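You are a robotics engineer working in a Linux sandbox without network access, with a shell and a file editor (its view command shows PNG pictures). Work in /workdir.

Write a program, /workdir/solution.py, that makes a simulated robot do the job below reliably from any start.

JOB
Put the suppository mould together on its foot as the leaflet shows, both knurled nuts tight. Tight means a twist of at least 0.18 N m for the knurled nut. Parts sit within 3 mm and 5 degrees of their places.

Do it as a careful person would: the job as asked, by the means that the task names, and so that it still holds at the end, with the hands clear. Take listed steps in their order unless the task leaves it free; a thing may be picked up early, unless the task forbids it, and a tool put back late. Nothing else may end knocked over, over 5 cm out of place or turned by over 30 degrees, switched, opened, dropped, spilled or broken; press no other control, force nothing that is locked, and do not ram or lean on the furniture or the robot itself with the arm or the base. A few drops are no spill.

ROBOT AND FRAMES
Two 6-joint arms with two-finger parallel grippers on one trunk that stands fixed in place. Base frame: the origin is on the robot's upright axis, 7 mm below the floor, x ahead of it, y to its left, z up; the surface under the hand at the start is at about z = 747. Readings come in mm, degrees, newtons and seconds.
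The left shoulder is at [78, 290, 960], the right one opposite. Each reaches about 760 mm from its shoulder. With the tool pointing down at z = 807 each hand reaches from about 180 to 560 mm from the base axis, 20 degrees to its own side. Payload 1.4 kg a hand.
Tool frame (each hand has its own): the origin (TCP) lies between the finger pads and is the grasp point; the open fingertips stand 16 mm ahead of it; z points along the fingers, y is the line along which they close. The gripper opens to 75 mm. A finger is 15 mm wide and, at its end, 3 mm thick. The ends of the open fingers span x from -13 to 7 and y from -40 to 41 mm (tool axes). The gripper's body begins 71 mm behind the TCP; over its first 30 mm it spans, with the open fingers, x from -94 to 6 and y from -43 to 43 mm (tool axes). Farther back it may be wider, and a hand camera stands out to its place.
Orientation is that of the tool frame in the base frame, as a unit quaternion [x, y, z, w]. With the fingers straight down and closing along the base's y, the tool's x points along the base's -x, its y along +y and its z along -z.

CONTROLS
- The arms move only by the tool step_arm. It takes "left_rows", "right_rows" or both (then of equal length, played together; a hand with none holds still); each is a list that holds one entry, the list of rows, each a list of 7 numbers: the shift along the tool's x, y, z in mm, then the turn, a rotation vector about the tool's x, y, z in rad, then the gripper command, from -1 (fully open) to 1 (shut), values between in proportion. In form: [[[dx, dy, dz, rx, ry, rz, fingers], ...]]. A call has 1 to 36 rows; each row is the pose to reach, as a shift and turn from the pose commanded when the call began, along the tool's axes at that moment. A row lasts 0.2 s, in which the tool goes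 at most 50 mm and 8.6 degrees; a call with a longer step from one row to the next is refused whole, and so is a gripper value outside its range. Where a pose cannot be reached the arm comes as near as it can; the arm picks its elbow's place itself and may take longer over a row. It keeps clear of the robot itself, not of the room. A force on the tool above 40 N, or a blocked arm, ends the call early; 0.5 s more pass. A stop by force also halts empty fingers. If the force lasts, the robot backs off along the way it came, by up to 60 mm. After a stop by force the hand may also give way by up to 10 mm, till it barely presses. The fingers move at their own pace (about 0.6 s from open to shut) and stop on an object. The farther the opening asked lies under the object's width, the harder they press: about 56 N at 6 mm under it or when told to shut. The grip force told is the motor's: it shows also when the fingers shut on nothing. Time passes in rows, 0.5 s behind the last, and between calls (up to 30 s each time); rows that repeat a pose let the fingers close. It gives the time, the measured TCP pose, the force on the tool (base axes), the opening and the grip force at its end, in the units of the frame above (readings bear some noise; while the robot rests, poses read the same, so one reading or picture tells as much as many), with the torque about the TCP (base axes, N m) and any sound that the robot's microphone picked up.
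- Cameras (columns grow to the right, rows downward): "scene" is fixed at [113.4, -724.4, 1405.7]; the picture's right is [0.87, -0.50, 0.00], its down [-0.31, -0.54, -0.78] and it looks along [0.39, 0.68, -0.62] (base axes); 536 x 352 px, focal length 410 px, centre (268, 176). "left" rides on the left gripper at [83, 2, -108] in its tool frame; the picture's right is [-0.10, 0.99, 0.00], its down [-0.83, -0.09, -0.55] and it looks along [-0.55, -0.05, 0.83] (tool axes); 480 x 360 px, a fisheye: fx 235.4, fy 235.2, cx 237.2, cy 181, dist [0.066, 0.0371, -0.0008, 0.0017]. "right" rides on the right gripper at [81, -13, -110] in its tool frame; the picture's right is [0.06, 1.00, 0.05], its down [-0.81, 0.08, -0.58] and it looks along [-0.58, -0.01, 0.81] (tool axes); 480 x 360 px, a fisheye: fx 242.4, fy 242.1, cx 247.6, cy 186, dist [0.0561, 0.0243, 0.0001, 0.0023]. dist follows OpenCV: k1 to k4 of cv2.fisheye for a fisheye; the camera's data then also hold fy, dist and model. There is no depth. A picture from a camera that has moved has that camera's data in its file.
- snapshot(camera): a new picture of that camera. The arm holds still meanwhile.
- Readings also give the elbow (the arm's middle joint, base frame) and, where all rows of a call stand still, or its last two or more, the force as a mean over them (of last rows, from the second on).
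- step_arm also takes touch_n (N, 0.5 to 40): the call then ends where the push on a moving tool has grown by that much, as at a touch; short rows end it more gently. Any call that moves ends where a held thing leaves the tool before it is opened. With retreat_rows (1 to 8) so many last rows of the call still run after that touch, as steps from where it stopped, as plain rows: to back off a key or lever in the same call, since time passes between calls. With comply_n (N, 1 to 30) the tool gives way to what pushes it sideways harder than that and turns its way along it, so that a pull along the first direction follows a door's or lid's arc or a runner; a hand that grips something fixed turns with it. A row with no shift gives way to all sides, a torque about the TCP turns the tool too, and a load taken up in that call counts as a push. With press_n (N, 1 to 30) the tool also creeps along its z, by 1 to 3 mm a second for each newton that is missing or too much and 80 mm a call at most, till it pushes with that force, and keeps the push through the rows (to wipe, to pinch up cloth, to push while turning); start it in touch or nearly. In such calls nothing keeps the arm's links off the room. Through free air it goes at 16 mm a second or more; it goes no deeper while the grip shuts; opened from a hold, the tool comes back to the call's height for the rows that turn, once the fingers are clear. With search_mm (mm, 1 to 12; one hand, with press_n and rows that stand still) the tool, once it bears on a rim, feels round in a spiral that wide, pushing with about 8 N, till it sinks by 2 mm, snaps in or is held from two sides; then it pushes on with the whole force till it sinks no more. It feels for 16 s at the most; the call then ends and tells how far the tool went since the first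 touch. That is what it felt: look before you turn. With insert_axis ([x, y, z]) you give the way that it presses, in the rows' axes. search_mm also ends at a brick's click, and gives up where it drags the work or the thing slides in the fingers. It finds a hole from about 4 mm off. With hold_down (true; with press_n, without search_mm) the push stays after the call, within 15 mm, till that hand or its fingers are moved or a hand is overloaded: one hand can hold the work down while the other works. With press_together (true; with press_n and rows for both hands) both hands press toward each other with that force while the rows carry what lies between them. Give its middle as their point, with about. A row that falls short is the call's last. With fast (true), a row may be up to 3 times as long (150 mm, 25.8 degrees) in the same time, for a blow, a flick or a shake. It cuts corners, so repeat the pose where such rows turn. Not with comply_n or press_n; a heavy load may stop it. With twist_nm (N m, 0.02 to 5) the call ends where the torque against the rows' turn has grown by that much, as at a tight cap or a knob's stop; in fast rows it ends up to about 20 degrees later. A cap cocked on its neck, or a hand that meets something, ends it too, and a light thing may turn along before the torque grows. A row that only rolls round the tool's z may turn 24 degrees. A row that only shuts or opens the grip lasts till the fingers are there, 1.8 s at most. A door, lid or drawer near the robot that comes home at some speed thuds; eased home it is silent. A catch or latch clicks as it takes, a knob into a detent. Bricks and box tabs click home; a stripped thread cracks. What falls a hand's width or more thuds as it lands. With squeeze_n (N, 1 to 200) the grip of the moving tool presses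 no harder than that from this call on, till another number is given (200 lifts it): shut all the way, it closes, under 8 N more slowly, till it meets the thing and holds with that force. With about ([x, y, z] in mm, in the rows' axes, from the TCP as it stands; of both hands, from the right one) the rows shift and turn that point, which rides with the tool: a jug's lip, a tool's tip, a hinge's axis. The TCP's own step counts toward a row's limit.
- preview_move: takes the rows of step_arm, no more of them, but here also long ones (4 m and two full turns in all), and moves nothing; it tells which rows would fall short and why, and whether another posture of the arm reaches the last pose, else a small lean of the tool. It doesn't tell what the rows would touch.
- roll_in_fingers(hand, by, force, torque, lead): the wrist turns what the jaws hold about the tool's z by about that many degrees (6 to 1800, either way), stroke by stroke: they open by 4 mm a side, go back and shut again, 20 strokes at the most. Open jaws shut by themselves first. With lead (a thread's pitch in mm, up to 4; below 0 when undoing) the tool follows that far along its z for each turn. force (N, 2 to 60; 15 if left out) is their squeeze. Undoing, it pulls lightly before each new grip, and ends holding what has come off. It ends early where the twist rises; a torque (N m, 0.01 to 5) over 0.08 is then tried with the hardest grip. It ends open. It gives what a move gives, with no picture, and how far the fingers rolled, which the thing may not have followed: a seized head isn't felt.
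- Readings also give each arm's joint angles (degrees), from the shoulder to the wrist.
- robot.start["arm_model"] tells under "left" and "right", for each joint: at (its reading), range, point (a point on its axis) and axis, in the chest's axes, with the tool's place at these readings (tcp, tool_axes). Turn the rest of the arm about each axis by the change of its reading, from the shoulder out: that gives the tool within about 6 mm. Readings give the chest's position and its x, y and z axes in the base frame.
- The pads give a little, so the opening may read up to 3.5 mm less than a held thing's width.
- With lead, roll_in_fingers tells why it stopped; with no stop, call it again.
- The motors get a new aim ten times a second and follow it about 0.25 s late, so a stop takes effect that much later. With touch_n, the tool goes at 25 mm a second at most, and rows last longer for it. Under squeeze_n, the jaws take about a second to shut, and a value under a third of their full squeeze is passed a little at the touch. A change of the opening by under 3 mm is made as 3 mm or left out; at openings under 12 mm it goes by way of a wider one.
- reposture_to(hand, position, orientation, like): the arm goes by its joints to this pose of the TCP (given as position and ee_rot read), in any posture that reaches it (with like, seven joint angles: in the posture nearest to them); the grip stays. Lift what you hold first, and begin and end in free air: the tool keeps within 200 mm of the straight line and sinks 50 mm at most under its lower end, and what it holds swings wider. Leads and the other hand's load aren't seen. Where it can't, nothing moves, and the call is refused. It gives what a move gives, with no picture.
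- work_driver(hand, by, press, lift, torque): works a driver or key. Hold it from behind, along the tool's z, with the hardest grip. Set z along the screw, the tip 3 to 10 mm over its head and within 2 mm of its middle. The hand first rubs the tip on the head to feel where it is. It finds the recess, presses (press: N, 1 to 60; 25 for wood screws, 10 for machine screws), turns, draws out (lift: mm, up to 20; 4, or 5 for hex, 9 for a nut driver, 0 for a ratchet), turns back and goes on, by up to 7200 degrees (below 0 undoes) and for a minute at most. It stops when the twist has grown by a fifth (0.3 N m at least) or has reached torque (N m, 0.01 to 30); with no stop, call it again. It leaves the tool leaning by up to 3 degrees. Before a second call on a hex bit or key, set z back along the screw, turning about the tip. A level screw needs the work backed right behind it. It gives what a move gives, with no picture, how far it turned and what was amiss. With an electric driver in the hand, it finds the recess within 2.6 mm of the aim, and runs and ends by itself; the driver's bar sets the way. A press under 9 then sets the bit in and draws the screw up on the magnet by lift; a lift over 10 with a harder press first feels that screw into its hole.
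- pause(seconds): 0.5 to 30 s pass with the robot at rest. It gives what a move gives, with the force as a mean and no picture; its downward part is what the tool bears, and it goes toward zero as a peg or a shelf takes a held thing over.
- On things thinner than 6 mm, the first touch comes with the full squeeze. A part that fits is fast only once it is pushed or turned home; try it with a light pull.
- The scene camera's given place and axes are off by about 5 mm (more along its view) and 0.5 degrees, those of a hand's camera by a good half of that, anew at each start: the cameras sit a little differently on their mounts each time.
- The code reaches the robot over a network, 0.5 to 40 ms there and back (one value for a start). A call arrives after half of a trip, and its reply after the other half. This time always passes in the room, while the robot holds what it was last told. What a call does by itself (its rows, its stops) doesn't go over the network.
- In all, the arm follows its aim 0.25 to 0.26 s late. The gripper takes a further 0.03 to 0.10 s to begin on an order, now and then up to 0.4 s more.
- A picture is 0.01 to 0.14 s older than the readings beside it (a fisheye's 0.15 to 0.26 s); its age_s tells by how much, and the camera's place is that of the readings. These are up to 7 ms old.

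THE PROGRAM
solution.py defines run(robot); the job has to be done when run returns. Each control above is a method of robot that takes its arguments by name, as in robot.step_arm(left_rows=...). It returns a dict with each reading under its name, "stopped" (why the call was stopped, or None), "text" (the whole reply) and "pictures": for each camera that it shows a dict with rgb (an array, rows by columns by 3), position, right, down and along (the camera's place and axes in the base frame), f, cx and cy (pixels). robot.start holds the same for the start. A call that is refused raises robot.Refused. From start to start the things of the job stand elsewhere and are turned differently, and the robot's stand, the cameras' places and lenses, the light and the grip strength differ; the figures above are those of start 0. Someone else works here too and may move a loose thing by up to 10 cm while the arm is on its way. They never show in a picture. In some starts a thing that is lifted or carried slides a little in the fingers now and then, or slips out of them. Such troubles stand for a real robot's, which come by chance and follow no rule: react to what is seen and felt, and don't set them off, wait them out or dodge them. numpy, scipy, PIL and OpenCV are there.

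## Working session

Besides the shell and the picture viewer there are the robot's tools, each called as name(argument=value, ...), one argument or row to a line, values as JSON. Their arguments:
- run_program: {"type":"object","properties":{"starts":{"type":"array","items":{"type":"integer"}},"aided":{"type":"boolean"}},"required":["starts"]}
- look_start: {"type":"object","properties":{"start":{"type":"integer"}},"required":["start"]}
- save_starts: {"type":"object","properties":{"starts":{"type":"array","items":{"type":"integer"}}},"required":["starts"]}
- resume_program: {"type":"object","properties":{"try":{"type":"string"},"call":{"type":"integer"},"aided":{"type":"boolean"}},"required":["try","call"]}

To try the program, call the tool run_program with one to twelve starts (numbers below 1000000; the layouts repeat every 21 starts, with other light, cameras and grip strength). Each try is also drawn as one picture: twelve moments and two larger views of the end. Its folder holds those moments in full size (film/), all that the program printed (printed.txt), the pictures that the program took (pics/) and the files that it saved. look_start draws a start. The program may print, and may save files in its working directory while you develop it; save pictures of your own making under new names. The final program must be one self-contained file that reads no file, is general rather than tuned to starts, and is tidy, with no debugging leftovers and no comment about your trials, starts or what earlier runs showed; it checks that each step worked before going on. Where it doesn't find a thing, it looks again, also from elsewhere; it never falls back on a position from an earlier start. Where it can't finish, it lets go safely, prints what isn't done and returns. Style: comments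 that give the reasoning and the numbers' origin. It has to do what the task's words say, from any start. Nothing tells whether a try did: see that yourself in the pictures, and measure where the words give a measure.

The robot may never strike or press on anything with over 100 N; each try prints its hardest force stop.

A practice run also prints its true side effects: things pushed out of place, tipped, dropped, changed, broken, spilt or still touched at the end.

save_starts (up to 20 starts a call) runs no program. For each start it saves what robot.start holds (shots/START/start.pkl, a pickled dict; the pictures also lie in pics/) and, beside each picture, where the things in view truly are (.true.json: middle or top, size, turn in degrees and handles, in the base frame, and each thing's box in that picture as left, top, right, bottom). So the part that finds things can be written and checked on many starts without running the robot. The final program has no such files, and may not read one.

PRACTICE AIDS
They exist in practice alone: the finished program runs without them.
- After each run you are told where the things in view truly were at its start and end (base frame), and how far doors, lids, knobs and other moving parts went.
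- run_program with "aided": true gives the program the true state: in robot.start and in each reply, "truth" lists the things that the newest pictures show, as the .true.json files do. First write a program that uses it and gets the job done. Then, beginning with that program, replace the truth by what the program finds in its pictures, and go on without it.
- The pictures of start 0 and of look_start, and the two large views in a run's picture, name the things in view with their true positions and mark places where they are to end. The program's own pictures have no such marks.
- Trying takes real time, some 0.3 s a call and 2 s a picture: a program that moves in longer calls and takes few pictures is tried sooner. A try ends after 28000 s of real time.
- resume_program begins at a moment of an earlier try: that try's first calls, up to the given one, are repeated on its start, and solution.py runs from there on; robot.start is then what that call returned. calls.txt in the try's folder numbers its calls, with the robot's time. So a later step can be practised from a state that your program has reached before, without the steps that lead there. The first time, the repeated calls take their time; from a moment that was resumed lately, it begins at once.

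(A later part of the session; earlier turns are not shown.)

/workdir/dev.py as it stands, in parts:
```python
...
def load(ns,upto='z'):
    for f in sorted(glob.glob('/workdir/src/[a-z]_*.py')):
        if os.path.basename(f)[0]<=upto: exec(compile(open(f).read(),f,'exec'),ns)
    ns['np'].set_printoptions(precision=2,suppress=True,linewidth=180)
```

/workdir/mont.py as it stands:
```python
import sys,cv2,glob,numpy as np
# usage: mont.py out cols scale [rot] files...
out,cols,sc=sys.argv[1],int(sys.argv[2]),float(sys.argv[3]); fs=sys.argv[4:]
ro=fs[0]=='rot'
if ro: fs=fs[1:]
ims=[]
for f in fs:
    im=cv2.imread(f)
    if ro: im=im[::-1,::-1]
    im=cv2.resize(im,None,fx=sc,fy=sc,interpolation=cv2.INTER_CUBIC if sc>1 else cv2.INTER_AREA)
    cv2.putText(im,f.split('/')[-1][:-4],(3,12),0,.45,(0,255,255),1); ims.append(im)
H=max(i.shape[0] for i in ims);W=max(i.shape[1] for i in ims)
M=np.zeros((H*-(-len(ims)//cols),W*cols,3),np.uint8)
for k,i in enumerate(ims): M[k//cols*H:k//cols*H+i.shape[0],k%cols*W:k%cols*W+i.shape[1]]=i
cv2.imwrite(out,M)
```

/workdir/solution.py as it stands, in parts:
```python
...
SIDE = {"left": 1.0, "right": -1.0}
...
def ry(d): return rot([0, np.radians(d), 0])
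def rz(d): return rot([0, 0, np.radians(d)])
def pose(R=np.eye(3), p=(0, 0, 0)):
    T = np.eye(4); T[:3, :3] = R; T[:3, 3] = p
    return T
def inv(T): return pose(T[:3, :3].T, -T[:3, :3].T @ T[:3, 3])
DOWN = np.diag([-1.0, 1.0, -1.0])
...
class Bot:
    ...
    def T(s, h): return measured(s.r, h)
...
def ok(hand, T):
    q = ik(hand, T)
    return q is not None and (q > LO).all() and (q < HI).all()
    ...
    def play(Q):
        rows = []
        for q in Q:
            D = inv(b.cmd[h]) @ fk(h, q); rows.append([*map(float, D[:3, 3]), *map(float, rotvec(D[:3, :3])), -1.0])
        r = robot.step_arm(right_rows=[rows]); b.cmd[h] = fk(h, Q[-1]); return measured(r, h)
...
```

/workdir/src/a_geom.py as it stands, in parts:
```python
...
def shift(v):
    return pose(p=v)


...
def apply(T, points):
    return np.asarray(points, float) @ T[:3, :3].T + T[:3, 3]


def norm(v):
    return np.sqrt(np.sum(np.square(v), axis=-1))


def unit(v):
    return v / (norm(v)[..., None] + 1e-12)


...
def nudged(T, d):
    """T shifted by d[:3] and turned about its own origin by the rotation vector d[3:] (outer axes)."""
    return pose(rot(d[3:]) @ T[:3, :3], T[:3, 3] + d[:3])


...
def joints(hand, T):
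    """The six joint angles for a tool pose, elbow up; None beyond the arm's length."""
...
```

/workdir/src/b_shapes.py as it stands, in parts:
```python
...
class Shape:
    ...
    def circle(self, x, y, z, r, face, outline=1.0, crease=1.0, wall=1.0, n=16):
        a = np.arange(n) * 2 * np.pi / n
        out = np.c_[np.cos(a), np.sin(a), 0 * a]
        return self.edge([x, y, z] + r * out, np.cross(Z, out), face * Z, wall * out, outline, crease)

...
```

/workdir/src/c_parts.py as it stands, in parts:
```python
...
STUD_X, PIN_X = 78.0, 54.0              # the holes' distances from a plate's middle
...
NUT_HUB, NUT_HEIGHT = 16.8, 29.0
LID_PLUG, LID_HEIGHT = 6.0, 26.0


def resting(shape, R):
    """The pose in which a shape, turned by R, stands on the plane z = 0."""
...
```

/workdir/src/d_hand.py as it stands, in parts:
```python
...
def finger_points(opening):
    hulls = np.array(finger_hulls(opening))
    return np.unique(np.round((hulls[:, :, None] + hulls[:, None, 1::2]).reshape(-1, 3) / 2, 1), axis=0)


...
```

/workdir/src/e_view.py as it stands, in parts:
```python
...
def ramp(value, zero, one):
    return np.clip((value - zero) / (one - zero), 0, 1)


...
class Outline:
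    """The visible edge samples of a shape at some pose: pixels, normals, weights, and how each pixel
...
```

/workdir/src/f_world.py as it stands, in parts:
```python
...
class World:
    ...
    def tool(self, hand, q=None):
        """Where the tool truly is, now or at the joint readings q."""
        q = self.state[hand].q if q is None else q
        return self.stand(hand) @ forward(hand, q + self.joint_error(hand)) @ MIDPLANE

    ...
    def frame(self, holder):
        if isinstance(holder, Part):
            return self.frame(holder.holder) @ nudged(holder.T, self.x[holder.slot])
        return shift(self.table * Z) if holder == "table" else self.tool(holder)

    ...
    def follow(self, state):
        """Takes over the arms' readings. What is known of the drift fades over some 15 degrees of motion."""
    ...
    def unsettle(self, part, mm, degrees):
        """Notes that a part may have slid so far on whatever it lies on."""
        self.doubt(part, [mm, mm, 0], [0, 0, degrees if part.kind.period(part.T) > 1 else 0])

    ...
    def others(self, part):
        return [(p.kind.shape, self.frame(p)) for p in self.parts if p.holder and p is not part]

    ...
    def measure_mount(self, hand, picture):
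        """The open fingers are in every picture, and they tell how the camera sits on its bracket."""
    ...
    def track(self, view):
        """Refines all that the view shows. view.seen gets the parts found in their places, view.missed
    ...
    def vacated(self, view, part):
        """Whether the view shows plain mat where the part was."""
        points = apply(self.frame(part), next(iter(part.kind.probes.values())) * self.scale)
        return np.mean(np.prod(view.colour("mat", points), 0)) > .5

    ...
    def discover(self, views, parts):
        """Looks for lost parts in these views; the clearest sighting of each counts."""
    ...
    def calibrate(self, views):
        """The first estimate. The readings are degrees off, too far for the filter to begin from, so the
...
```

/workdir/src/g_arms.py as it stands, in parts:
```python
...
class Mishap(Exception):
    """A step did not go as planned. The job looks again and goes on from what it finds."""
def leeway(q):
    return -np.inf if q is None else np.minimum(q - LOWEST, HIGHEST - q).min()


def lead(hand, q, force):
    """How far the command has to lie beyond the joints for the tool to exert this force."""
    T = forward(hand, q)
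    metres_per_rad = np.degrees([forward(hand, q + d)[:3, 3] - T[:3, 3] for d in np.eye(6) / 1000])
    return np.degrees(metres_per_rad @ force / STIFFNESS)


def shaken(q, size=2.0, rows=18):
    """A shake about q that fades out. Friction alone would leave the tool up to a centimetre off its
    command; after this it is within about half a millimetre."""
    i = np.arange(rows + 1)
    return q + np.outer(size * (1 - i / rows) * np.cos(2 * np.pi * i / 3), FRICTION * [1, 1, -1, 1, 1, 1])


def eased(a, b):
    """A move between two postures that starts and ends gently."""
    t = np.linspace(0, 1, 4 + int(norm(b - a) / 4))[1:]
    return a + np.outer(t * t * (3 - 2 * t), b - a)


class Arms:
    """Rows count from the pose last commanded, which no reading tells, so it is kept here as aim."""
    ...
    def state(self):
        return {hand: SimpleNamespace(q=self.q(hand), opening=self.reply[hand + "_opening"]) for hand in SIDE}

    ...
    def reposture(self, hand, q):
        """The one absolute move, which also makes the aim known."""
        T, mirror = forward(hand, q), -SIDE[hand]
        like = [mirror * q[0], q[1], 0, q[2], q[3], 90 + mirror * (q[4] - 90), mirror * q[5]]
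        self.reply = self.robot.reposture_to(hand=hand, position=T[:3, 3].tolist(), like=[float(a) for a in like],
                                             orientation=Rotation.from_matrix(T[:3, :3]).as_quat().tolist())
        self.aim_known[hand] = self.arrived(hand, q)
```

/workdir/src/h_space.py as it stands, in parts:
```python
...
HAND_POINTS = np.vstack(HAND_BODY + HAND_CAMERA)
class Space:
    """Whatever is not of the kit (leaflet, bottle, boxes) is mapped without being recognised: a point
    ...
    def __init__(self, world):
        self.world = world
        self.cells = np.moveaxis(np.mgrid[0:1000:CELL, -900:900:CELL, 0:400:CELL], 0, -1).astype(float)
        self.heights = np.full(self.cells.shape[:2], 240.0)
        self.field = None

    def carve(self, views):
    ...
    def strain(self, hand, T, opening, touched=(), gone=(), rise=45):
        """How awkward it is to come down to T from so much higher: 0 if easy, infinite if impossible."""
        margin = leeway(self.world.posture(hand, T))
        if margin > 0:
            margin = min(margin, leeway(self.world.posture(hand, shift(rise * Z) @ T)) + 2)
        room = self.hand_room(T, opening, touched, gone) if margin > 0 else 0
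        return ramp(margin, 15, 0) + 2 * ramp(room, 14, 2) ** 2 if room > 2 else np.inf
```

View /workdir/v/m.png

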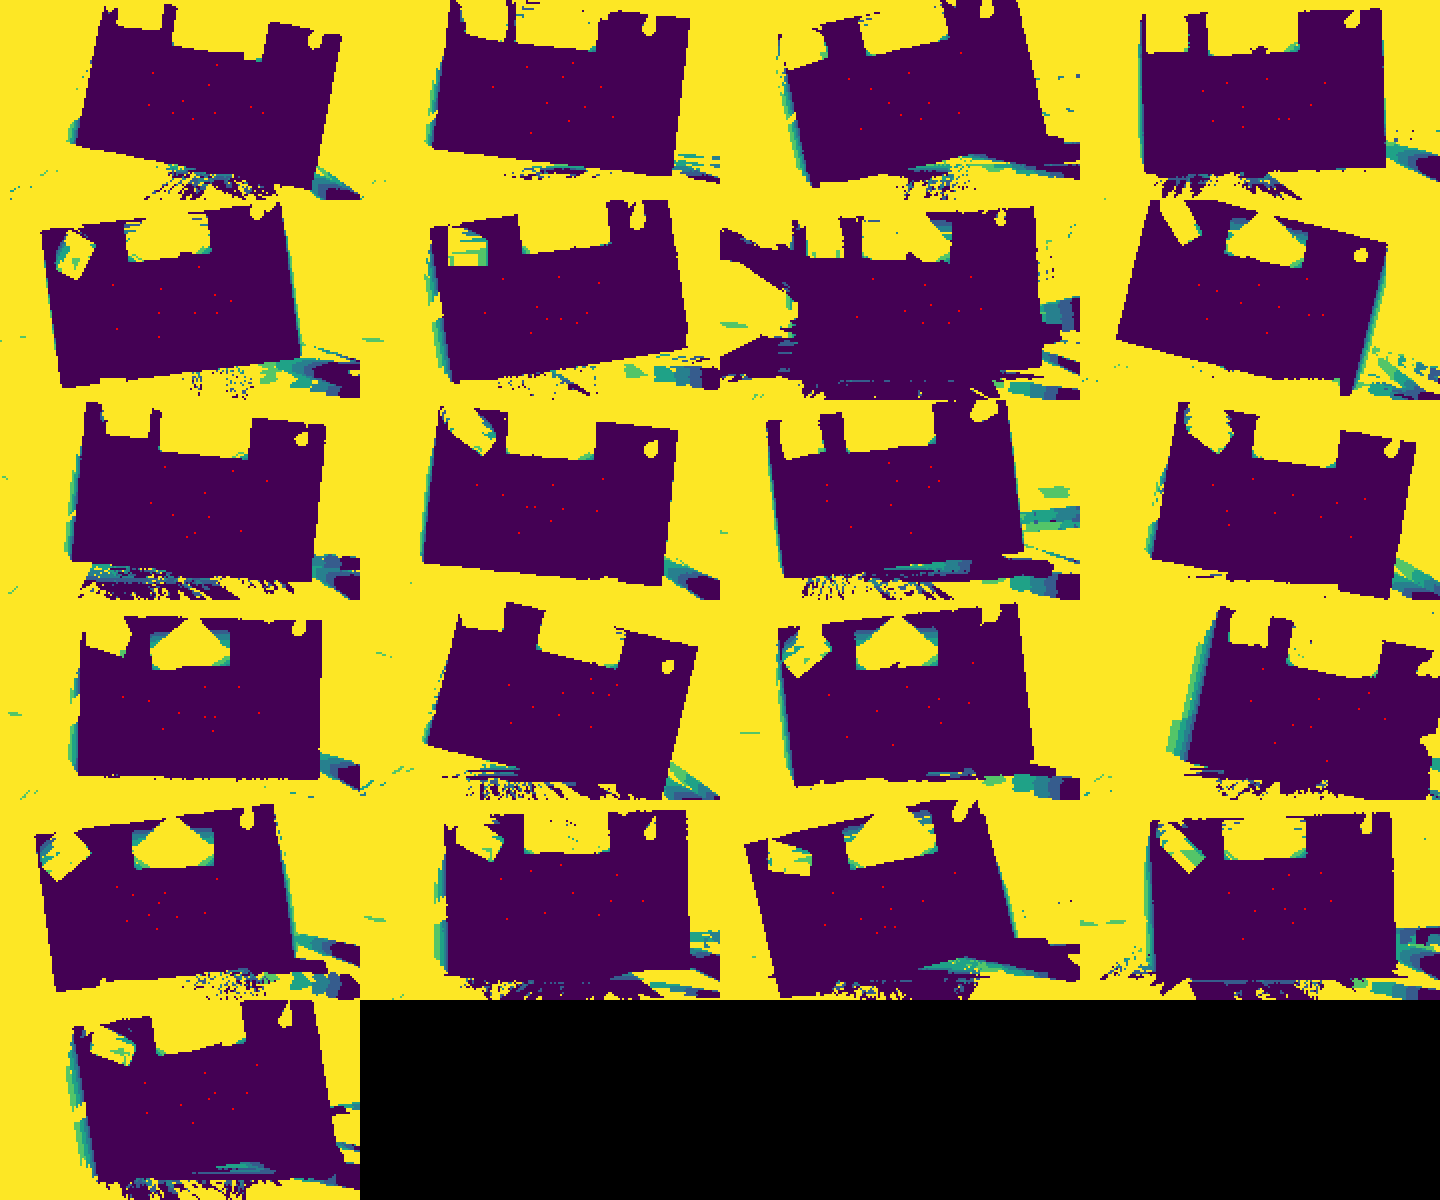

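```bash
cd /workdir && python3 - <<'E'
s=open('src/h_space.py').read()
s=s.replace('''        self.heights = np.full(self.cells.shape[:2], 240.0)
''','''        # What has not been seen counts as tall, but not near the shoulders, where the hands start.
        reach = np.min([norm(self.cells[:, :, 0, :2] - shoulder[:2]) for shoulder in SHOULDER.values()], 0)
        self.heights = np.where(reach < 400, 45.0, 240.0)
''')
open('src/h_space.py','w').write(s)
E
cat > src/i_mover.py <<'E'


# ----------------------------------------------------------------------------------------------
# Moving and looking, in true poses
# ----------------------------------------------------------------------------------------------

PARKED = {hand: np.array([35 * side, 4, 100, 74, 90, 0]) for hand, side in SIDE.items()}
DROOP = np.array([0, .25, .1, 0, 0, 0])     # where an empty arm comes to rest beyond its command
# Where each camera looks at the bench from: the wrist's bearing (inward) and distance, the hand's
# turn, the TCP's height and the tool's lean. They keep short of the tall things at the back.
LOOKOUTS = [(10, 300, 0, 930, 10), (50, 340, 0, 930, 10), (45, 450, -90, 950, 8), (15, 450, -90, 950, 8),
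            (-15, 420, -80, 975, 0), (-35, 420, 80, 975, 8), (-5, 450, 90, 950, 0), (25, 450, 90, 950, 8)]


def lookout(hand, bearing, distance, turn, height, lean):
    inward = -SIDE[hand]
    R = rz(inward * (bearing + turn)) @ ry(lean) @ DOWN
    wrist = SHOULDER[hand] * [1, 1, 0] + rz(inward * bearing) @ [distance, 0, height + WRIST_TO_TCP[2]]
    return joints(hand, pose(R, wrist + R @ WRIST_TO_TCP))


class Mover:
    def __init__(self, robot):
        self.robot, self.arms = robot, Arms(robot)
        self.world = World(self.arms)
        self.space = Space(self.world)
        self.weight = {hand: 0.0 for hand in SIDE}
        self.trim = {hand: np.zeros(6) for hand in SIDE}

    def load(self, hand):
        return next((part for part in self.world.parts if part.holder == hand), None)

    # ---- moving ------------------------------------------------------------------------------

    def move(self, hand, path, force=0 * Z, **options):
        """Takes the joints along path while the tool bears its load and exerts force. The last posture
        is repeated, as the next picture will be a quarter of a second old."""
        force = force + self.weight[hand] * Z
        path = [q + lead(hand, q, force) + self.trim[hand] - DROOP for q in path]
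        self.command(hand, path + 2 * path[-1:], **options)

    def command(self, hand, path, **options):
        stopped = self.arms.play(hand, path, **options)
        self.world.follow(self.arms.state())
        if stopped:
            raise Mishap(f"the {hand} arm stopped: {stopped}")

    def posture(self, hand, T):
        q = self.world.posture(hand, T)
        if leeway(q) < -3:
            raise Mishap(f"the {hand} arm does not reach")
        return q

    def straight(self, hand, T, step=5.0):
        """The postures along a straight line to T, each led by the friction of the joints that move."""
        start = self.world.tool(hand)
        d = gap(T, start)
        rows = 2 + int(max(norm(d[:3]) / step, np.degrees(norm(d[3:])) / 4))
        path = np.array([self.posture(hand, nudged(start, d * t)) for t in np.linspace(0, 1, rows + 1)])
        return path[1:] + .8 * FRICTION * np.tanh(np.diff(path, axis=0) * rows / .15)

    def glide(self, hand, T, step=5.0, force=0 * Z):
        self.move(hand, self.straight(hand, T, step), force)

    def settle(self, hand, T, within=1.0, tries=4, size=2.0):
        """Brings the tool to T in free air, shaking out the friction and trimming off what remains."""
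        for _ in range(tries):
            q = self.posture(hand, T)
            self.move(hand, [*eased(self.arms.q(hand), q), *shaken(q, size)])
            d, lag = gap(T, self.world.tool(hand)), self.posture(hand, T) - self.arms.q(hand)
            note("  settle", d[:3], np.degrees(d[3:]), "lag", lag)  #DEV
            if norm(d * [1, 1, .5, 40, 40, 60]) < within:
                return
            self.trim[hand] += lag * (.4 + .6 * ramp(abs(lag), .15, .4))

    def fingers(self, hand, opening, squeeze=None):
        self.arms.opening[hand] = opening
        options = {"squeeze_n": squeeze} if squeeze else {}
        self.command(hand, [self.arms.aim[hand]] * (9 if squeeze else 4), **options)
        return self.world.state[hand].opening

    def outline(self, hand):
        """Points of the hand and its load, in the tool frame."""
        part = self.load(hand)
        fingers = [finger_points(round(o)) for o in (self.arms.opening[hand], self.world.state[hand].opening)]
        return np.vstack([HAND_POINTS, *fingers] + ([apply(part.T, part.kind.hull * self.world.scale)] if part else []))

    def route(self, hand, a, b):
        """Postures to pass between a and b: none if the way is free, else higher ones, else nearer ones."""
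        world, points = self.world, self.outline(hand)

        def height(q):
            return apply(world.tool(hand, q), points)[:, 2].min() - world.table

        def room(q):
            return self.space.room(apply(world.tool(hand, q), points), enough=min(25.0, height(q)))

        def raised(q, level):
            while height(q) < level and q[1] > LOWEST[1]:
                q = np.minimum(q + [0, -1, 0, 1, 0, 0], HIGHEST)
            return q

        def drawn_in(q):
            return np.r_[q[0], PARKED[hand][1:5], q[5]]

        routes = [[a, b]] + [[a, raised(a, level), raised(b, level), b] for level in (60, 110, 160)]
        routes.append(routes[-1][:2] + [drawn_in(a), drawn_in(b)] + routes[-1][2:])
        wanted, rooms = min(22.0, room(a), room(b)) - 1, []
        for stops in routes:
            rooms.append(min(room(q) for u, v in zip(stops, stops[1:]) for q in np.linspace(u, v, 2 + int(norm(v - u) / 2))))
            if rooms[-1] > wanted:
                return stops
        if max(rooms) < min(4.0, wanted):
            raise Mishap(f"no free way for the {hand} arm")
        return routes[np.argmax(rooms)]

    def travel(self, hand, q, opening=None):
        """Goes through free air to a posture. The other arm makes room first."""
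        other = "left" if hand == "right" else "right"
        if q is not PARKED[hand] and abs(self.arms.q(other) - PARKED[other]).max() > 8:
            self.travel(other, PARKED[other])
        if not self.arms.aim_known[hand]:
            self.arms.reposture(hand, self.arms.aim[hand])
        if opening is not None:
            self.arms.opening[hand] = opening
        self.trim[hand] = np.zeros(6)
        stops = self.route(hand, self.arms.q(hand), q)
        self.move(hand, np.vstack([eased(u, v) for u, v in zip(stops, stops[1:])]))

    # ---- looking -----------------------------------------------------------------------------

    def picture(self, hand):
        return self.robot.snapshot(camera=hand)["pictures"][hand]

    def look(self, hand):
        world = self.world
        view = world.view(hand, self.picture(hand))
        world.track(view)
        record(self, view)  #DEV
        for part in view.missed:
            if part.holder == "table" and world.vacated(view, part):
                part.holder = None
        return view

    def survey(self):
        """Looks at the whole bench with both hands, which also calibrates the arms."""
        world, views = self.world, []
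        for hand in SIDE:
            world.measure_mount(hand, self.robot.start["pictures"][hand])
        for hand in SIDE:
            self.arms.reposture(hand, PARKED[hand])
        for hand in SIDE:
            for place in LOOKOUTS:
                self.move(hand, eased(self.arms.q(hand), lookout(hand, *place)))
                if self.arms.opening[hand]:
                    world.measure_mount(hand, self.picture(hand))
                    self.fingers(hand, 0)
                views.append(world.view(hand, self.picture(hand)))
            self.move(hand, eased(self.arms.q(hand), PARKED[hand]))
        world.calibrate(views)
        for view in views:
            world.track(view)
        world.discover(views, world.parts)
        for view in views:
            world.track(view)
        self.space.carve(views)
        world.follow(self.arms.state())
E
cat > src/j_grips.py <<'E'


# ----------------------------------------------------------------------------------------------
# Ways to hold the parts
# ----------------------------------------------------------------------------------------------

PAD = np.array([2.0, 0.0, 11.0])        # the middle of the last centimetre of the pads, which does the holding
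FLOAT = 1.5                             # how far the fingertips stay above what a part lies on
# Per kind: the point to hold, the widths along its y and x there (None: too wide), the lowest
# height for the fingertips when it stands upright, and the squeeze.
HANDLES = {**{name: (0, (44, None), FLOAT, 200) for name in PLATES},
           "lid": (20, (11, 30), 12.5, 15),             # thin plastic, by its knob
           "nut": (23, (28.3, None), 17.0, 200),        # by the flange, above the head of the pin beside it
           "guide pin": (44.8, (15.8, None), FLOAT, 200)}


def grips(kind, way, scale):
    """The ways to take a part that lies that way; T is the tool's pose in the part's frame. A lean gives
    reach: up to 40 degrees before the camera is at the table, 30 the other way before the body is."""
    height, widths, lowest, squeeze = HANDLES[kind.name]
    lying = pose(way[:3, :3], way[:3, 3] * scale)
    upright = abs(way[2, 2]) > .9
    turns = range(0, 360, 20) if kind.round and upright else range(0, 360, 90 if widths[1] else 180)
    found = []
    for turn, lean in itertools.product(turns, (0, 10, 20, 30, 36, 41, -15, -30)):
        R = rz(turn) @ ry(-lean) @ DOWN
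        p = apply(lying, height * scale * Z) - R @ PAD
        p[2] = (lowest * scale if way[2, 2] > .9 else FLOAT) - (finger_points(0) @ R[2]).min()
        width = scale * widths[1 if widths[1] and turn % 180 else 0]
        found.append(SimpleNamespace(T=inv(lying) @ pose(R, p), lean=lean, width=width, squeeze=squeeze))
    return found
E
cat > src/k_handle.py <<'E'


class Handler(Mover):
    """Picks parts up and puts them down."""

    def behold(self, hand, part):
        if part not in self.look(hand).seen:
            raise Mishap(f"the {part.name} is not where it was")

    def reach_for(self, hand, part, T, opening):
        """Brings the open hand to the pose T in the part's frame, looking twice on the way down."""
        world = self.world
        self.travel(hand, self.posture(hand, shift(45 * Z) @ world.frame(part) @ T), opening)
        world.unsettle(part, 1.0, 1.0)
        self.behold(hand, part)
        self.settle(hand, shift(25 * Z) @ world.frame(part) @ T, within=2.5)
        self.behold(hand, part)
        self.glide(hand, shift(3 * Z) @ world.frame(part) @ T)
        self.settle(hand, world.frame(part) @ T, within=1.2, tries=3, size=1.5)

    def pick(self, hand, part, grip):
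        world = self.world
        note("pick", hand, part.name, grip.lean)  #DEV
        self.reach_for(hand, part, grip.T, grip.width + 18)
        opening = self.fingers(hand, 0, grip.squeeze)
        note("  shut", opening, grip.width, self.arms.reply[hand + "_gripper_force"])  #DEV
        if not -5 < opening - grip.width < 3:
            raise Mishap(f"the {part.name} is not between the fingers")
        world.unsettle(part, 1.0, 2.0)
        self.look(hand)
        # The pads centre the part and square it up; where it sits between them was just seen.
        ideal = inv(grip.T)
        d = gap(inv(world.tool(hand)) @ world.frame(part), ideal)
        note("  in hand", d[:3], np.degrees(d[3:]))  #DEV
        world.put(part, hand, world.tool(hand) @ nudged(ideal, d * [1, 0, 1, 0, 1, 0]), [.6, .3, .6], [.5, 1.0, .3], PAD)
        self.lift(hand)
        self.look(hand)
        d = gap(part.T, ideal)  #DEV
        note("  in hand", d[:3], np.degrees(d[3:]))  #DEV

    def lift(self, hand, height=45):
        """Raises the hand and learns the weight of its load from how far it stays behind."""
        goal = shift(height * Z) @ self.world.tool(hand)
        self.glide(hand, goal)
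        q = self.posture(hand, goal)
        self.move(hand, shaken(q))
        per_newton = lead(hand, q, Z)[:3]
        self.weight[hand] += (q - self.arms.q(hand))[:3] @ per_newton / (per_newton @ per_newton)
        note("  weight", self.weight[hand], q - self.arms.q(hand), lead(hand, q, self.weight[hand] * Z), self.arms.reply[hand + "_ft_force"])  #DEV
E
cat > src/zdev.py <<'E'


# ---- development hooks (not in the final build)
import pickle, time, traceback
np.set_printoptions(precision=2, suppress=True, linewidth=200)
DEV = SimpleNamespace(calls=0, looks=0, log=None, job=None)
def note(*a):
    if DEV.log is None: DEV.log = open("notes.txt", "w")
    print(DEV.calls, *[f"{x:.2f}" if isinstance(x, float) else x for x in a], file=DEV.log, flush=True)
class Counting:
    def __init__(s, robot): s.robot = robot; s.start = robot.start; s.Refused = robot.Refused
    def __getattr__(s, name):
        f = getattr(s.robot, name)
        def g(**kw):
            DEV.calls += 1
            return f(**kw)
        return g
def record(job, v, k=2):
    w = job.world
    im = cv2.resize(v.lens['rgb'][..., ::-1], None, fx=k, fy=k, interpolation=cv2.INTER_CUBIC).copy()
    for p in w.parts:
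        if p.holder:
            o = Outline(v, p.kind.shape, w.frame(p), w.scale, w.others(p))
            for u in o.uv: cv2.circle(im, tuple(np.round((u + .5) * k - .5).astype(int)), 1, (0, 0, 255) if p in v.seen else (255, 255, 0), -1)
    cv2.imwrite(f"look{DEV.calls:04d}.jpg", im[::-1, ::-1], [1, 85])
    near = [(p, f) for p, f in v.fits.items() if f and (norm(f.T[:3, 3] - v.eye) < 230 or p in v.missed)]
    note("  look", v.hand[0], " ".join(f"{'' if p in v.seen else '!'}{p.name[:4]}:{f.verdict:.2f}/{f.share:.1f}/{f.surprise:.1f}" for p, f in near))
def checkpoint(job, tag=""):
    w, a = job.world, job.arms
    extra = {k: v for k, v in vars(job).items() if k not in ("robot", "arms", "world", "space")}
    parts = [{k: ("foot" if isinstance(v, Part) else v) for k, v in vars(p).items() if k != "kind"} for p in w.parts]
    pickle.dump(dict(x=w.x, P=w.P, mounts=w.mounts, parts=parts, heights=job.space.heights, aim=a.aim, aim_known=a.aim_known, opening=a.opening,
                     reply={k: v for k, v in a.reply.items() if k != "pictures"}, extra=extra, calls=DEV.calls, start=job.robot.start), open(f"ck{DEV.calls}.pkl", "wb"))
    note("CHECKPOINT", tag)
def restore(cls, robot, path):
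    d = pickle.load(open(path, "rb")); robot.start = d["start"]
    job = cls(robot); w, a = job.world, job.arms
    a.aim, a.aim_known, a.opening, a.reply = d["aim"], d["aim_known"], d["opening"], d["reply"]
    w.x, w.P, w.mounts, w.state = d["x"], d["P"], d["mounts"], a.state()
    for p, s in zip(w.parts, d["parts"]):
        vars(p).update(s); p.holder = w.foot if p.holder == "foot" else p.holder
    job.space.heights = d["heights"]; job.space.carve([]); vars(job).update(d["extra"]); DEV.calls = d["calls"]
    return job
E
cat > build.py <<'E'
"""build.py [final | experiment.py] [checkpoint]"""
import glob,sys,os,re
src=''.join(open(f).read() for f in sorted(glob.glob('/workdir/src/[a-z]_*.py')))
a=sys.argv[1:]
if a[:1]==['final']:
    src=''.join(l for l in src.splitlines(True) if not l.rstrip().endswith('#DEV'))
    src=re.sub(r'\n{4,}','\n\n\n',src)
else:
    src+=open('/workdir/src/zdev.py').read()
    src+=f'\nRESUME = {os.path.abspath(a[1]) if a[1:] else None!r}\n'+open(f'/workdir/src/{a[0]}.py').read()
compile(src,'s','exec');open('/workdir/solution.py','w').write(src)
E
cat > src/x1.py <<'E'
def best_grip(job, part, ok=lambda g: True):
    w = job.world; way = max(part.kind.ways, key=lambda u: u[2, :3] @ part.T[2, :3])
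    c = [(job.space.strain(h, w.frame(part) @ g.T, g.width + 18, [part]) + abs(g.lean) / 40, h, g) for h in SIDE for g in grips(part.kind, way, w.scale) if ok(g)]
    return min(c, key=lambda e: e[0])
def run(robot):
    robot = Counting(robot)
    try:
        if RESUME: job = restore(Handler, robot, RESUME)
        else: job = Handler(robot); job.survey(); checkpoint(job)
        w = job.world
        for part in w.parts[1:4] + w.parts[5:]:
            c, h, g = best_grip(job, part)
            if c == np.inf: note("no grip", part.name); continue
            try:
                T0 = w.frame(part)
                job.pick(h, part, g)
                job.settle(h, shift(12 * Z) @ T0 @ inv(part.T)); job.glide(h, shift(-2 * Z) @ T0 @ inv(part.T), 2)
                note("  down", gap(w.frame(part), T0)[:3]); job.weight[h] = 0.; job.trim[h] *= 0; job.move(h, [job.arms.q(h)])
                w.lay(part, w.frame(part), 1, 2)
            except Mishap as e: note("MISHAP", e)
            job.fingers(h, g.width + 18); job.glide(h, shift(45 * Z) @ w.tool(h)); job.look(h)
    except Exception: print(traceback.format_exc())
E
python3 build.py x1
```

```text
(no output)
```

run_program(
  starts=[12],
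  aided=true,
)

```text
start 12: the program ran to its end; ended at 527 s after 190 calls; force stops 0; side effects: none; picture: runs/013_start12/film.png
truly, at the start (base frame, mm): tip plate middle [353.0, 78.0, 756.0], turned -83.0 degrees; barrel plate middle [563.0, -298.0, 758.0], turned 5.0 degrees; pouring frame middle [498.0, 152.0, 754.0], turned 173.0 degrees; guide pin middle [510.0, 254.0, 755.0], turned -18.0 degrees; guide pin middle [437.0, -142.0, 755.0], turned 52.0 degrees; dust lid middle [438.0, -403.0, 762.0], turned 6.0 degrees; knurled nut middle [420.0, -179.0, 763.0], turned -170.0 degrees; knurled nut middle [344.0, -170.0, 763.0], turned -20.0 degrees; pin block middle [437.0, -3.0, 766.0], turned -79.0 degrees; mould foot middle [563.0, -134.0, 782.0], turned -90.0 degrees
truly, at the end (base frame, mm): tip plate middle [355.0, 77.0, 756.0], turned -83.0 degrees; barrel plate middle [561.0, -297.0, 758.0], turned 6.0 degrees; pouring frame middle [500.0, 152.0, 754.0], turned 173.0 degrees; guide pin middle [514.0, 254.0, 755.0], turned -19.0 degrees; guide pin middle [438.0, -142.0, 755.0], turned 52.0 degrees; dust lid middle [438.0, -402.0, 762.0], turned 7.0 degrees; knurled nut middle [420.0, -179.0, 763.0], turned -170.0 degrees; knurled nut middle [343.0, -169.0, 763.0], turned -19.0 degrees; pin block middle [437.0, -3.0, 766.0], turned -79.0 degrees; box of nitrile gloves middle [801.0, 347.0, 784.0], turned -107.0 degrees; leaflet middle [749.0, -58.0, 872.0], turned -88.0 degrees; mould foot middle [563.0, -134.0, 782.0], turned -90.0 degrees
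```

```bash
cd /workdir && cat runs/013_start12/printed.txt; cut -c1-170 runs/013_start12/notes.txt | head -52; grep -E "pick|shut|weight|in hand|MISH|down" runs/013_start12/notes.txt | tail -n +19 | cut -c1-150
```

```text
42 CHECKPOINT 
42 pick left tip plate 0
44   look l tip :1.00/1.0/0.5
45   settle [ 0.2  -0.28  0.3 ] [ 0.12 -0.16 -0.18] lag [-0.11 -0.01 -0.05  0.02 -0.19  0.07]
46   look l tip :1.00/1.0/1.5 pour:1.00/0.5/0.7
48   settle [-0.7   0.7  -0.34] [ 0.19 -0.1   0.05] lag [-0.08 -0.07  0.27 -0.15 -0.21 -0.13]
49   shut 43.20 43.77 56.00
50   look l tip :1.00/0.7/0.6 pour:1.00/0.4/0.5 !pin :0.90/0.3/0.7
50   in hand [ 1.38 -0.12  0.05] [ 0.01  0.19 -0.04]
52   weight 2.83 [-0.05 -0.7  -0.43  0.62 -0.47  0.06] [ 0.   -0.72 -0.4   0.37 -0.34 -0.01] [1.0, -1.2, -3.4]
53   look l tip :1.00/0.7/0.4 pour:1.00/0.6/1.2
53   in hand [ 1.37 -0.12  0.  ] [ 0.03  0.2  -0.  ]
54   settle [-0.67  1.01 -0.66] [ 0.41 -0.01 -0.07] lag [-0.1   0.1   0.08  0.08 -0.31 -0.02]
55   settle [-0.44  0.06  0.04] [-0.    0.06  0.18] lag [-0.   -0.03  0.04  0.03  0.04 -0.19]
56   down [ 1.59 -1.83  0.45]
60   look l tip :1.00/1.0/0.6 pour:1.00/0.6/2.1
60 pick right barrel plate 10
63   look r barr:1.00/1.0/2.1 !lid:1.00/0.1/0.4
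64   settle [ 0.3  -0.56  0.35] [ 0.07 -0.07 -0.06] lag [-0.09 -0.03 -0.02 -0.02 -0.08 -0.01]
65   look r barr:1.00/1.0/1.4 !lid:0.95/0.2/0.4
67   settle [-0.28 -0.53 -0.64] [ 0.08  0.18 -0.12] lag [-0.09  0.21 -0.26  0.24 -0.07  0.04]
68   shut 43.20 43.76 56.10
69   look r barr:1.00/0.8/1.2 !lid:0.99/0.2/1.7
69   in hand [0.09 0.16 1.91] [-0.03 -0.02  0.17]
71   weight 2.95 [-0.06 -1.08 -0.43 -0.14  0.02  0.02] [ 0.   -1.02 -0.54 -0.09  0.06 -0.01] [-0.2, 0.2, -3.1]
72   look r barr:0.96/0.8/0.7 !lid:0.96/0.2/1.4
72   in hand [0.06 0.14 1.94] [-0.08 -0.07  0.14]
73   settle [-1.2  -0.24  0.44] [0.03 0.12 0.05] lag [-0.03 -0.25  0.39 -0.01 -0.04 -0.08]
74   settle [ 1.32 -0.66  1.69] [-0.05 -0.32 -0.07] lag [-0.06 -0.14 -0.12 -0.05  0.06  0.  ]
75   settle [-0.23 -0.07 -0.1 ] [0.14 0.05 0.06] lag [-0.05 -0.    0.03  0.02 -0.16 -0.09]
76   down [-0.61  0.51  0.92]
80   look r barr:1.00/1.0/1.7 !lid:1.00/0.2/0.4
80 pick left pouring frame 0
83   look l tip :0.99/0.3/0.3 pour:0.99/1.0/1.2 guid:0.90/1.0/3.0
84   settle [-0.81  0.15 -0.36] [0.11 0.11 0.04] lag [-0.03 -0.04  0.19 -0.01 -0.07 -0.07]
85   look l !tip :1.00/0.1/0.2 pour:0.99/1.0/1.1 guid:0.91/1.0/1.1
87   settle [-1.7  -0.05 -2.82] [0.18 0.36 0.04] lag [-0.08  0.3   0.15 -0.04 -0.06 -0.12]
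88   settle [-0.47  0.33 -0.7 ] [ 0.03  0.05 -0.06] lag [ 0.01 -0.03  0.23 -0.14 -0.01  0.07]
89   shut 42.80 43.79 55.60
90   look l !tip :1.00/0.1/0.9 pour:0.97/0.9/1.2 pin :0.93/0.5/0.5 guid:0.92/1.0/2.0
90   in hand [ 0.28 -0.06  0.18] [-0.04  0.05  0.06]
92   weight 2.07 [-0.07 -0.91  0.21  0.24  0.01  0.04] [ 0.   -0.66 -0.32  0.43  0.16 -0.03] [1.7, -0.2, -1.6]
93   look l tip :0.98/0.2/0.8 pour:0.85/0.9/0.5 guid:0.90/1.0/1.6
93   in hand [ 0.3  -0.12  0.07] [-0.04  0.12  0.05]
94   settle [-0.12  0.87 -1.1 ] [0.12 0.04 0.04] lag [ 0.06  0.07  0.13 -0.13 -0.11  0.02]
95   settle [ 0.02  0.06 -1.52] [-0.23 -0.03  0.04] lag [ 0.08 -0.02  0.38 -0.46  0.21  0.04]
96   down [ 2.75 -0.29  2.52]
100   look l tip :1.00/0.3/0.8 pour:1.00/1.0/0.9 guid:0.87/1.0/1.4
100 pick right lid 0
103   look r lid:1.00/0.9/0.6
104   settle [ 0.56 -0.34  1.44] [ 0.08 -0.14  0.03] lag [-0.07 -0.13 -0.16  0.17 -0.11 -0.1 ]
105   look r lid:0.99/0.8/0.6
100 pick right lid 0
108   shut 11.20 10.94 20.10
109   in hand [0.11 0.05 0.75] [-0.02 -0.14  0.19]
111   weight 0.55 [-0.12 -0.26  0.13 -0.12 -0.1  -0.09] [ 0.   -0.15 -0.08  0.11  0.05 -0.  ] [0.0, 0.1, -0.3]
112   in hand [0.2  0.08 0.58] [-0.03 -0.35  0.04]
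114   down [ 1.08 -0.77  0.17]
118 pick right nut 0
126   shut 26.30 28.14 56.20
127   in hand [-0.38  0.13  0.05] [-0.05 -0.18  0.15]
129   weight 1.76 [-0.11 -0.57 -0.04  0.17 -0.16  0.1 ] [ 0.   -0.46 -0.25  0.36 -0.12  0.  ] [-0.3, -0.8, -1.2]
130   in hand [-0.28  0.06 -0.12] [-0.03 -0.22 -0.  ]
132   down [0.73 0.39 0.52]
136 pick right nut 0
143   shut 26.30 28.14 55.80
144   in hand [0.27 0.1  1.28] [-0.03  0.16  0.09]
146   weight 0.75 [-0.17 -0.15 -0.12  0.1  -0.23 -0.17] [ 0.   -0.16 -0.1   0.14 -0.07  0.  ] [0.1, 0.7, -0.7]
147   in hand [0.29 0.02 1.08] [ 0.16 -0.17  0.  ]
149   down [-0.46  0.72 -0.71]
153 pick right guide pin -15
160   shut 14.00 15.72 55.90
161   in hand [ 0.47 -0.2   1.44] [0.26 0.34 0.28]
163   weight 0.11 [ 0.02  0.01 -0.11  0.24 -0.09 -0.04] [ 0.   -0.03 -0.01  0.04 -0.04  0.  ] [0.6, 0.5, -0.5]
164   in hand [ 0.73 -0.28  1.42] [-0.    0.49 -0.  ]
166   down [ 0.95 -0.11  0.09]
170 pick left guide pin 0
179   shut 14.40 15.71 56.10
180   in hand [-0.06 -0.27  0.29] [ 0.11 -0.17 -0.1 ]
182   weight 0.99 [ 0.03 -0.58  0.36 -0.08  0.06  0.07] [ 0.   -0.3  -0.16  0.06  0.27 -0.01] [2.2, -0.2, -0.6]
183   in hand [-0.04 -0.15  0.02] [-0.02 -0.33 -0.01]
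186   down [ 2.47 -0.22  1.81]
```

```bash
cd /workdir && tail -1 runs/013_start12/notes.txt; tail -1 runs/013_start12/calls.txt; R=runs/013_start12; python3 mont.py v/m.png 2 0.75 $R/look0072.jpg $R/look0112.jpg $R/look0130.jpg $R/look0164.jpg
```

```text
190   look l pour:1.00/0.7/1.0 guid:0.90/1.0/1.4
190 526.8 s snapshot
```

View /workdir/v/m.png

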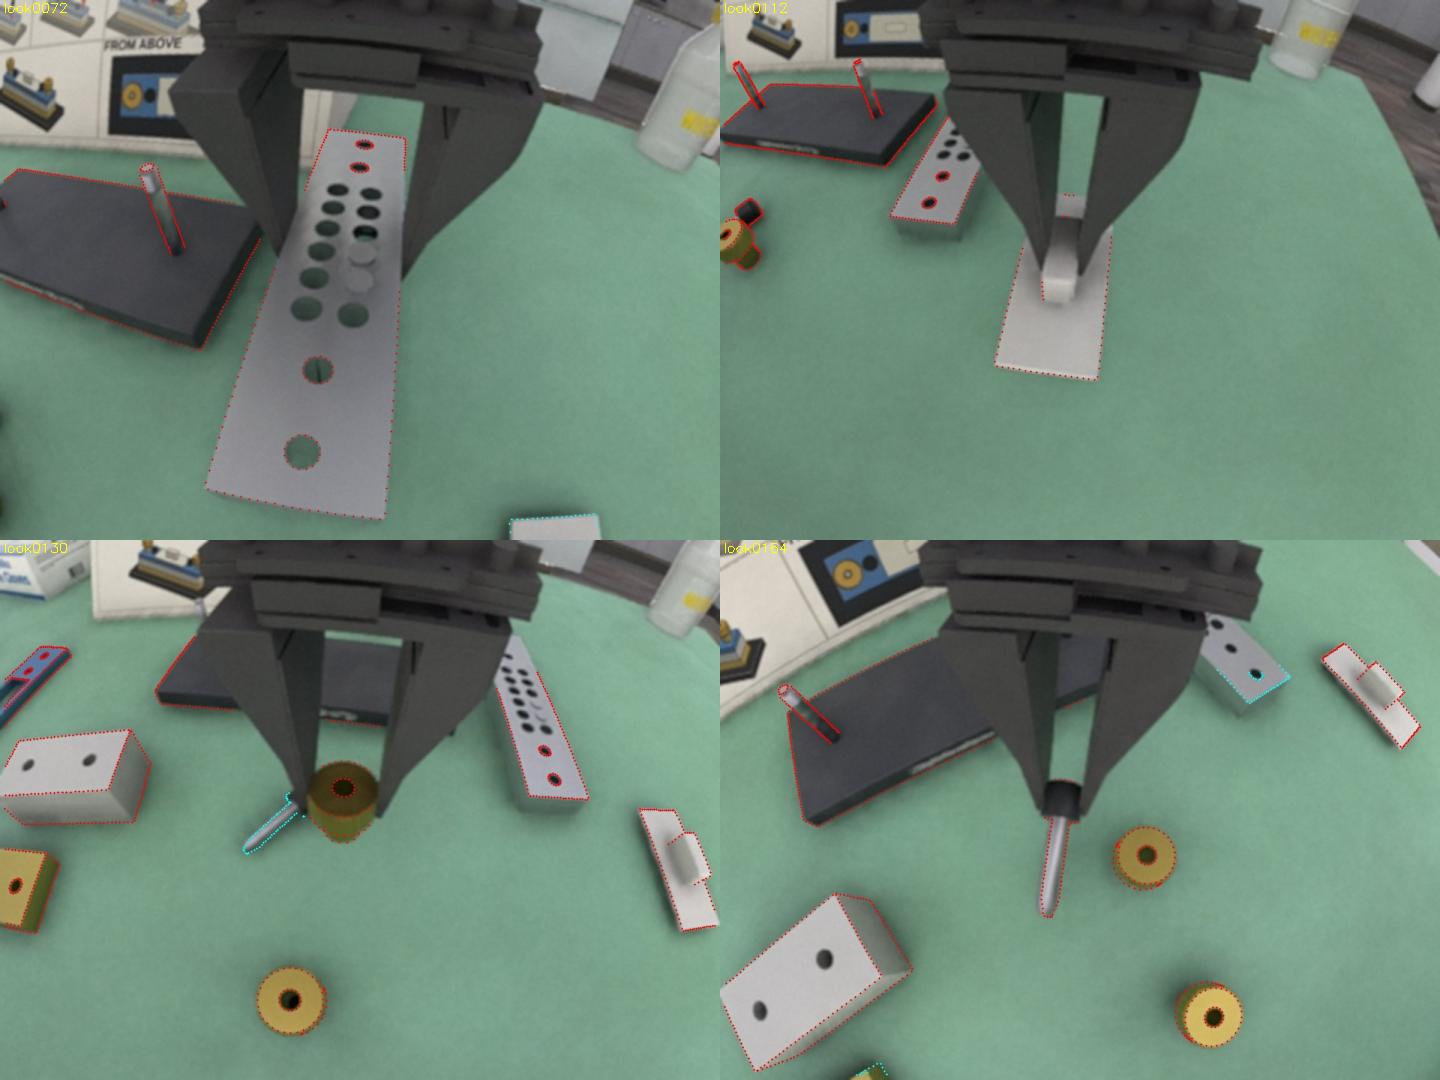

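```bash
cd /workdir
python3 - <<'E'
s=open('src/k_handle.py').read()
i=s.index('    def lift(self')
s=s[:i]+'''    def lift(self, hand, height=45):
        self.glide(hand, shift(height * Z) @ self.world.tool(hand))

    def haul(self, hand, way, force):
        """Drags what the hand has hold of by the vector way. The arm is so soft that it has to lead by
        centimetres, so the pull is adjusted stage by stage to how far it has stayed behind."""
        start, stages = self.world.tool(hand), 1 + int(norm(way) / 14)
        self.trim[hand] = np.zeros(6)
        for stage in range(1, stages + 5):
            goal = shift(way * min(stage / stages, 1)) @ start
            self.move(hand, shaken(self.posture(hand, goal), 1.0, 6), force)
            lag = gap(goal, self.world.tool(hand))
            note("  haul", force, lag[:3], np.degrees(lag[3:]), self.arms.reply[hand + "_ft_force"])  #DEV
            if stage >= stages and lag[:3] @ unit(way) < 5:
                break
            force = force + .1 * lag[:3] * [1, 1, 0]
        self.move(hand, [self.arms.q(hand)])
'''
open('src/k_handle.py','w').write(s)
s=open('src/i_mover.py').read()
s=s.replace('''        self.weight = {hand: 0.0 for hand in SIDE}
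''','').replace('''        force = force + self.weight[hand] * Z
''','''        if self.load(hand):
            force = force + WEIGHTS[self.load(hand).name] * self.world.scale ** 3 * Z
''')
open('src/i_mover.py','w').write(s)
s=open('src/c_parts.py').read()
s=s.replace('''LID_PLUG, LID_HEIGHT = 6.0, 26.0
''','''LID_PLUG, LID_HEIGHT = 6.0, 26.0
# In newtons, from how far the arm sags under them.
WEIGHTS = {"tip plate": 2.9, "barrel plate": 3.0, "pouring frame": 1.6, "nut": .8, "guide pin": .3, "lid": .2}
''')
open('src/c_parts.py','w').write(s)
E
cat > src/x2.py <<'E'
def run(robot):
    robot = Counting(robot)
    try:
        job = restore(Handler, robot, RESUME); w = job.world; h = "right"; foot = w.foot
        sgn = np.sign(foot.T[1, 0])
        for s, way in ((-sgn, [-40, 0, 0]), (sgn, [-40, -10, 0]), (-sgn, [0, -25, 0])):
            T0 = w.frame(foot); p = apply(T0, np.array([s * STUD_X, 0, 38]) * w.scale); c = []
            for turn in range(-90, 90, 15):
                for lean in (0, 15, 30, 40, 50):
                    R = rz(turn) @ ry(-lean) @ DOWN; T = pose(R, p - R @ [-4, 0, 0])
                    c.append((job.space.strain(h, T, 26, [foot]) + job.space.strain(h, shift(way) @ T, 26, gone=[foot]) + lean / 100, T, turn, lean))
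            cost, T, turn, lean = min(c, key=lambda e: e[0]); note("stud", cost, turn, lean)
            job.reach_for(h, foot, inv(T0) @ T, 26); note("shut", job.fingers(h, 0, 200)); T0 = w.frame(foot); H0 = w.tool(h)
            way = np.array(way, float); job.haul(h, way, 4 * unit(way) - 1 * Z)
            w.unsettle(foot, 25, 12); job.look(h); d = gap(w.frame(foot), T0)
            note("moved", d[:3], np.degrees(d[5]), "hand", gap(w.tool(h), H0)[:3], "stud", apply(w.frame(foot) @ inv(T0), p) - p)
            job.fingers(h, 26); job.lift(h); w.unsettle(foot, 25, 12); job.look(h);d = gap(w.frame(foot), T0); note("moved", d[:3], np.degrees(d[5]))
    except Exception: print(traceback.format_exc())
E
python3 build.py x2 runs/013_start12/ck42.pkl
```

```text
(no output)
```

resume_program(
  try="013_start12",
  call=42,
  aided=true,
)

```text
start 12: the program ran to its end; ended at 209 s after 48 calls; force stops 0; side effects: none; picture: runs/014_start12/film.png
truly, at the start (base frame, mm): tip plate middle [353.0, 78.0, 756.0], turned -83.0 degrees; barrel plate middle [563.0, -298.0, 758.0], turned 5.0 degrees; pouring frame middle [498.0, 152.0, 754.0], turned 173.0 degrees; guide pin middle [510.0, 254.0, 755.0], turned -18.0 degrees; guide pin middle [437.0, -142.0, 755.0], turned 52.0 degrees; dust lid middle [438.0, -403.0, 762.0], turned 6.0 degrees; knurled nut middle [420.0, -179.0, 763.0], turned -170.0 degrees; knurled nut middle [344.0, -170.0, 763.0], turned -20.0 degrees; pin block middle [437.0, -3.0, 766.0], turned -79.0 degrees; mould foot middle [563.0, -134.0, 782.0], turned -90.0 degrees
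truly, at the end (base frame, mm): tip plate middle [353.0, 78.0, 756.0], turned -83.0 degrees; barrel plate middle [563.0, -298.0, 758.0], turned 5.0 degrees; pouring frame middle [498.0, 152.0, 754.0], turned 173.0 degrees; guide pin middle [437.0, -142.0, 755.0], turned 52.0 degrees; dust lid middle [438.0, -403.0, 762.0], turned 6.0 degrees; knurled nut middle [420.0, -179.0, 763.0], turned -170.0 degrees; knurled nut middle [344.0, -170.0, 763.0], turned -20.0 degrees; mould foot middle [522.0, -146.0, 782.0], turned -92.0 degrees; pin block middle [437.0, -3.0, 766.0], turned -79.0 degrees; leaflet middle [749.0, -58.0, 872.0], turned -88.0 degrees
```

```bash
cd /workdir && R=$(ls -d runs/* | tail -1); echo $R; grep -v settle $R/notes.txt | cut -c1-150
```

```text
runs/014_start12
42 stud 0.00 -90 0
44   look r foot:0.92/0.5/2.0 !nut:0.72/0.9/0.6
46   look r foot:0.85/0.5/0.6 nut:0.91/1.0/0.8 guid:0.88/1.0/0.3
49 shut 7.60
50   haul [-4.  0. -1.] [-8.98 -1.54 -0.95] [-0.26  1.93  0.27] [8.4, 0.6, 0.8]
51   haul [-4.9  -0.15 -1.  ] [-12.19  -0.36  -1.12] [-0.27  2.44  0.61] [9.0, 1.3, 0.3]
52   haul [-6.12 -0.19 -1.  ] [-0.54  2.03  0.8 ] [-0.   -0.22  0.8 ] [8.1, -0.2, 0.3]
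54   look r foot:1.00/0.3/1.7 barr:0.98/0.4/1.1 nut:0.96/1.0/0.5 guid:0.88/1.0/0.3
54 moved [-20.38  -5.97  -0.34] -11.78 hand [-36.89  -4.12  -1.36] stud [-36.35  -4.11  -0.33]
57   look r foot:0.90/0.5/1.8 nut:0.98/1.0/1.0 guid:0.85/1.0/0.2
57 moved [-20.46  -6.    -0.34] -11.80
57 stud 0.30 -30 30
59   look r foot:0.87/1.0/0.8 nut:0.95/0.7/1.4 guid:0.89/0.8/0.7
61   look r foot:0.85/1.0/1.1 !pin :0.44/0.1/1.6 !nut:0.89/0.2/0.5 guid:0.79/0.9/1.1
64 shut 7.60
65   haul [-3.88 -0.97 -1.  ] [-4.31 -4.81  0.93] [-0.02  1.04 -1.22] [5.7, 3.9, 0.4]
66   haul [-4.31 -1.45 -1.  ] [-1.89 -9.43  2.07] [-0.18  0.82 -2.2 ] [6.0, 5.5, 1.0]
67   haul [-4.5  -2.39 -1.  ] [  0.15 -12.51   3.16] [-0.5   0.27 -2.84] [6.8, 6.0, 0.1]
69   look r !foot:0.72/0.7/2.2 pin :0.99/0.5/1.8 nut:0.78/0.4/1.1 guid:0.79/1.0/1.1
69 moved [ 0.01  0.09 -0.35] 0.02 hand [-39.83   5.43  -3.36] stud [-0.02  0.09 -0.35]
72   look r !foot:0.48/1.0/1.0 pin :1.00/0.4/1.3 nut:0.88/1.0/1.2 guid:0.86/1.0/0.4
72 moved [-0.01  0.03 -0.36] 0.01
72 stud 0.00 -90 0
74   look r foot:0.89/0.5/1.6 nut:0.98/1.0/1.4 guid:0.84/1.0/0.5
76   look r foot:0.89/0.5/1.3 nut:0.96/1.0/1.1 guid:0.86/1.0/0.4
79 shut 7.60
80   haul [ 0. -4. -1.] [-0.57 -7.77 -0.08] [-0.13  0.25 -0.16] [4.0, 6.1, 1.8]
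81   haul [-0.06 -4.78 -1.  ] [ -0.08 -18.26  -0.14] [-1.71  0.19 -0.79] [2.1, 8.8, -0.3]
82   haul [-0.07 -6.6  -1.  ] [ -0.01 -17.68  -0.08] [-1.95  0.09 -0.79] [1.4, 11.1, -0.4]
83   haul [-0.07 -8.37 -1.  ] [  0.57 -14.82  -0.02] [-1.96  0.1  -0.63] [0.9, 12.1, -0.1]
84   haul [-0.01 -9.85 -1.  ] [  0.34 -11.96  -0.15] [-2.04  0.01 -0.21] [2.8, 11.6, 1.2]
85   haul [  0.02 -11.05  -1.  ] [ 1.02 -6.81  0.09] [-1.44 -0.32  0.1 ] [1.9, 11.9, 1.1]
87   look r foot:0.99/0.4/0.9 barr:0.98/0.5/1.0 nut:0.97/1.0/0.9 nut:0.83/0.6/0.2 guid:0.86/0.8/0.4
87 moved [  0.43 -10.01   0.06] -1.49 hand [ -1.44 -11.19   0.38] stud [ -1.58 -10.12   0.06]
90   look r foot:0.92/0.5/1.8 nut:0.97/1.0/0.5 guid:0.87/0.9/0.5
90 moved [  0.51 -10.07   0.11] -1.52
```

```bash
cd /workdir && R=runs/014_start12; python3 mont.py v/m.png 2 0.85 $R/look0061.jpg $R/look0069.jpg
```

```text
(no output)
```

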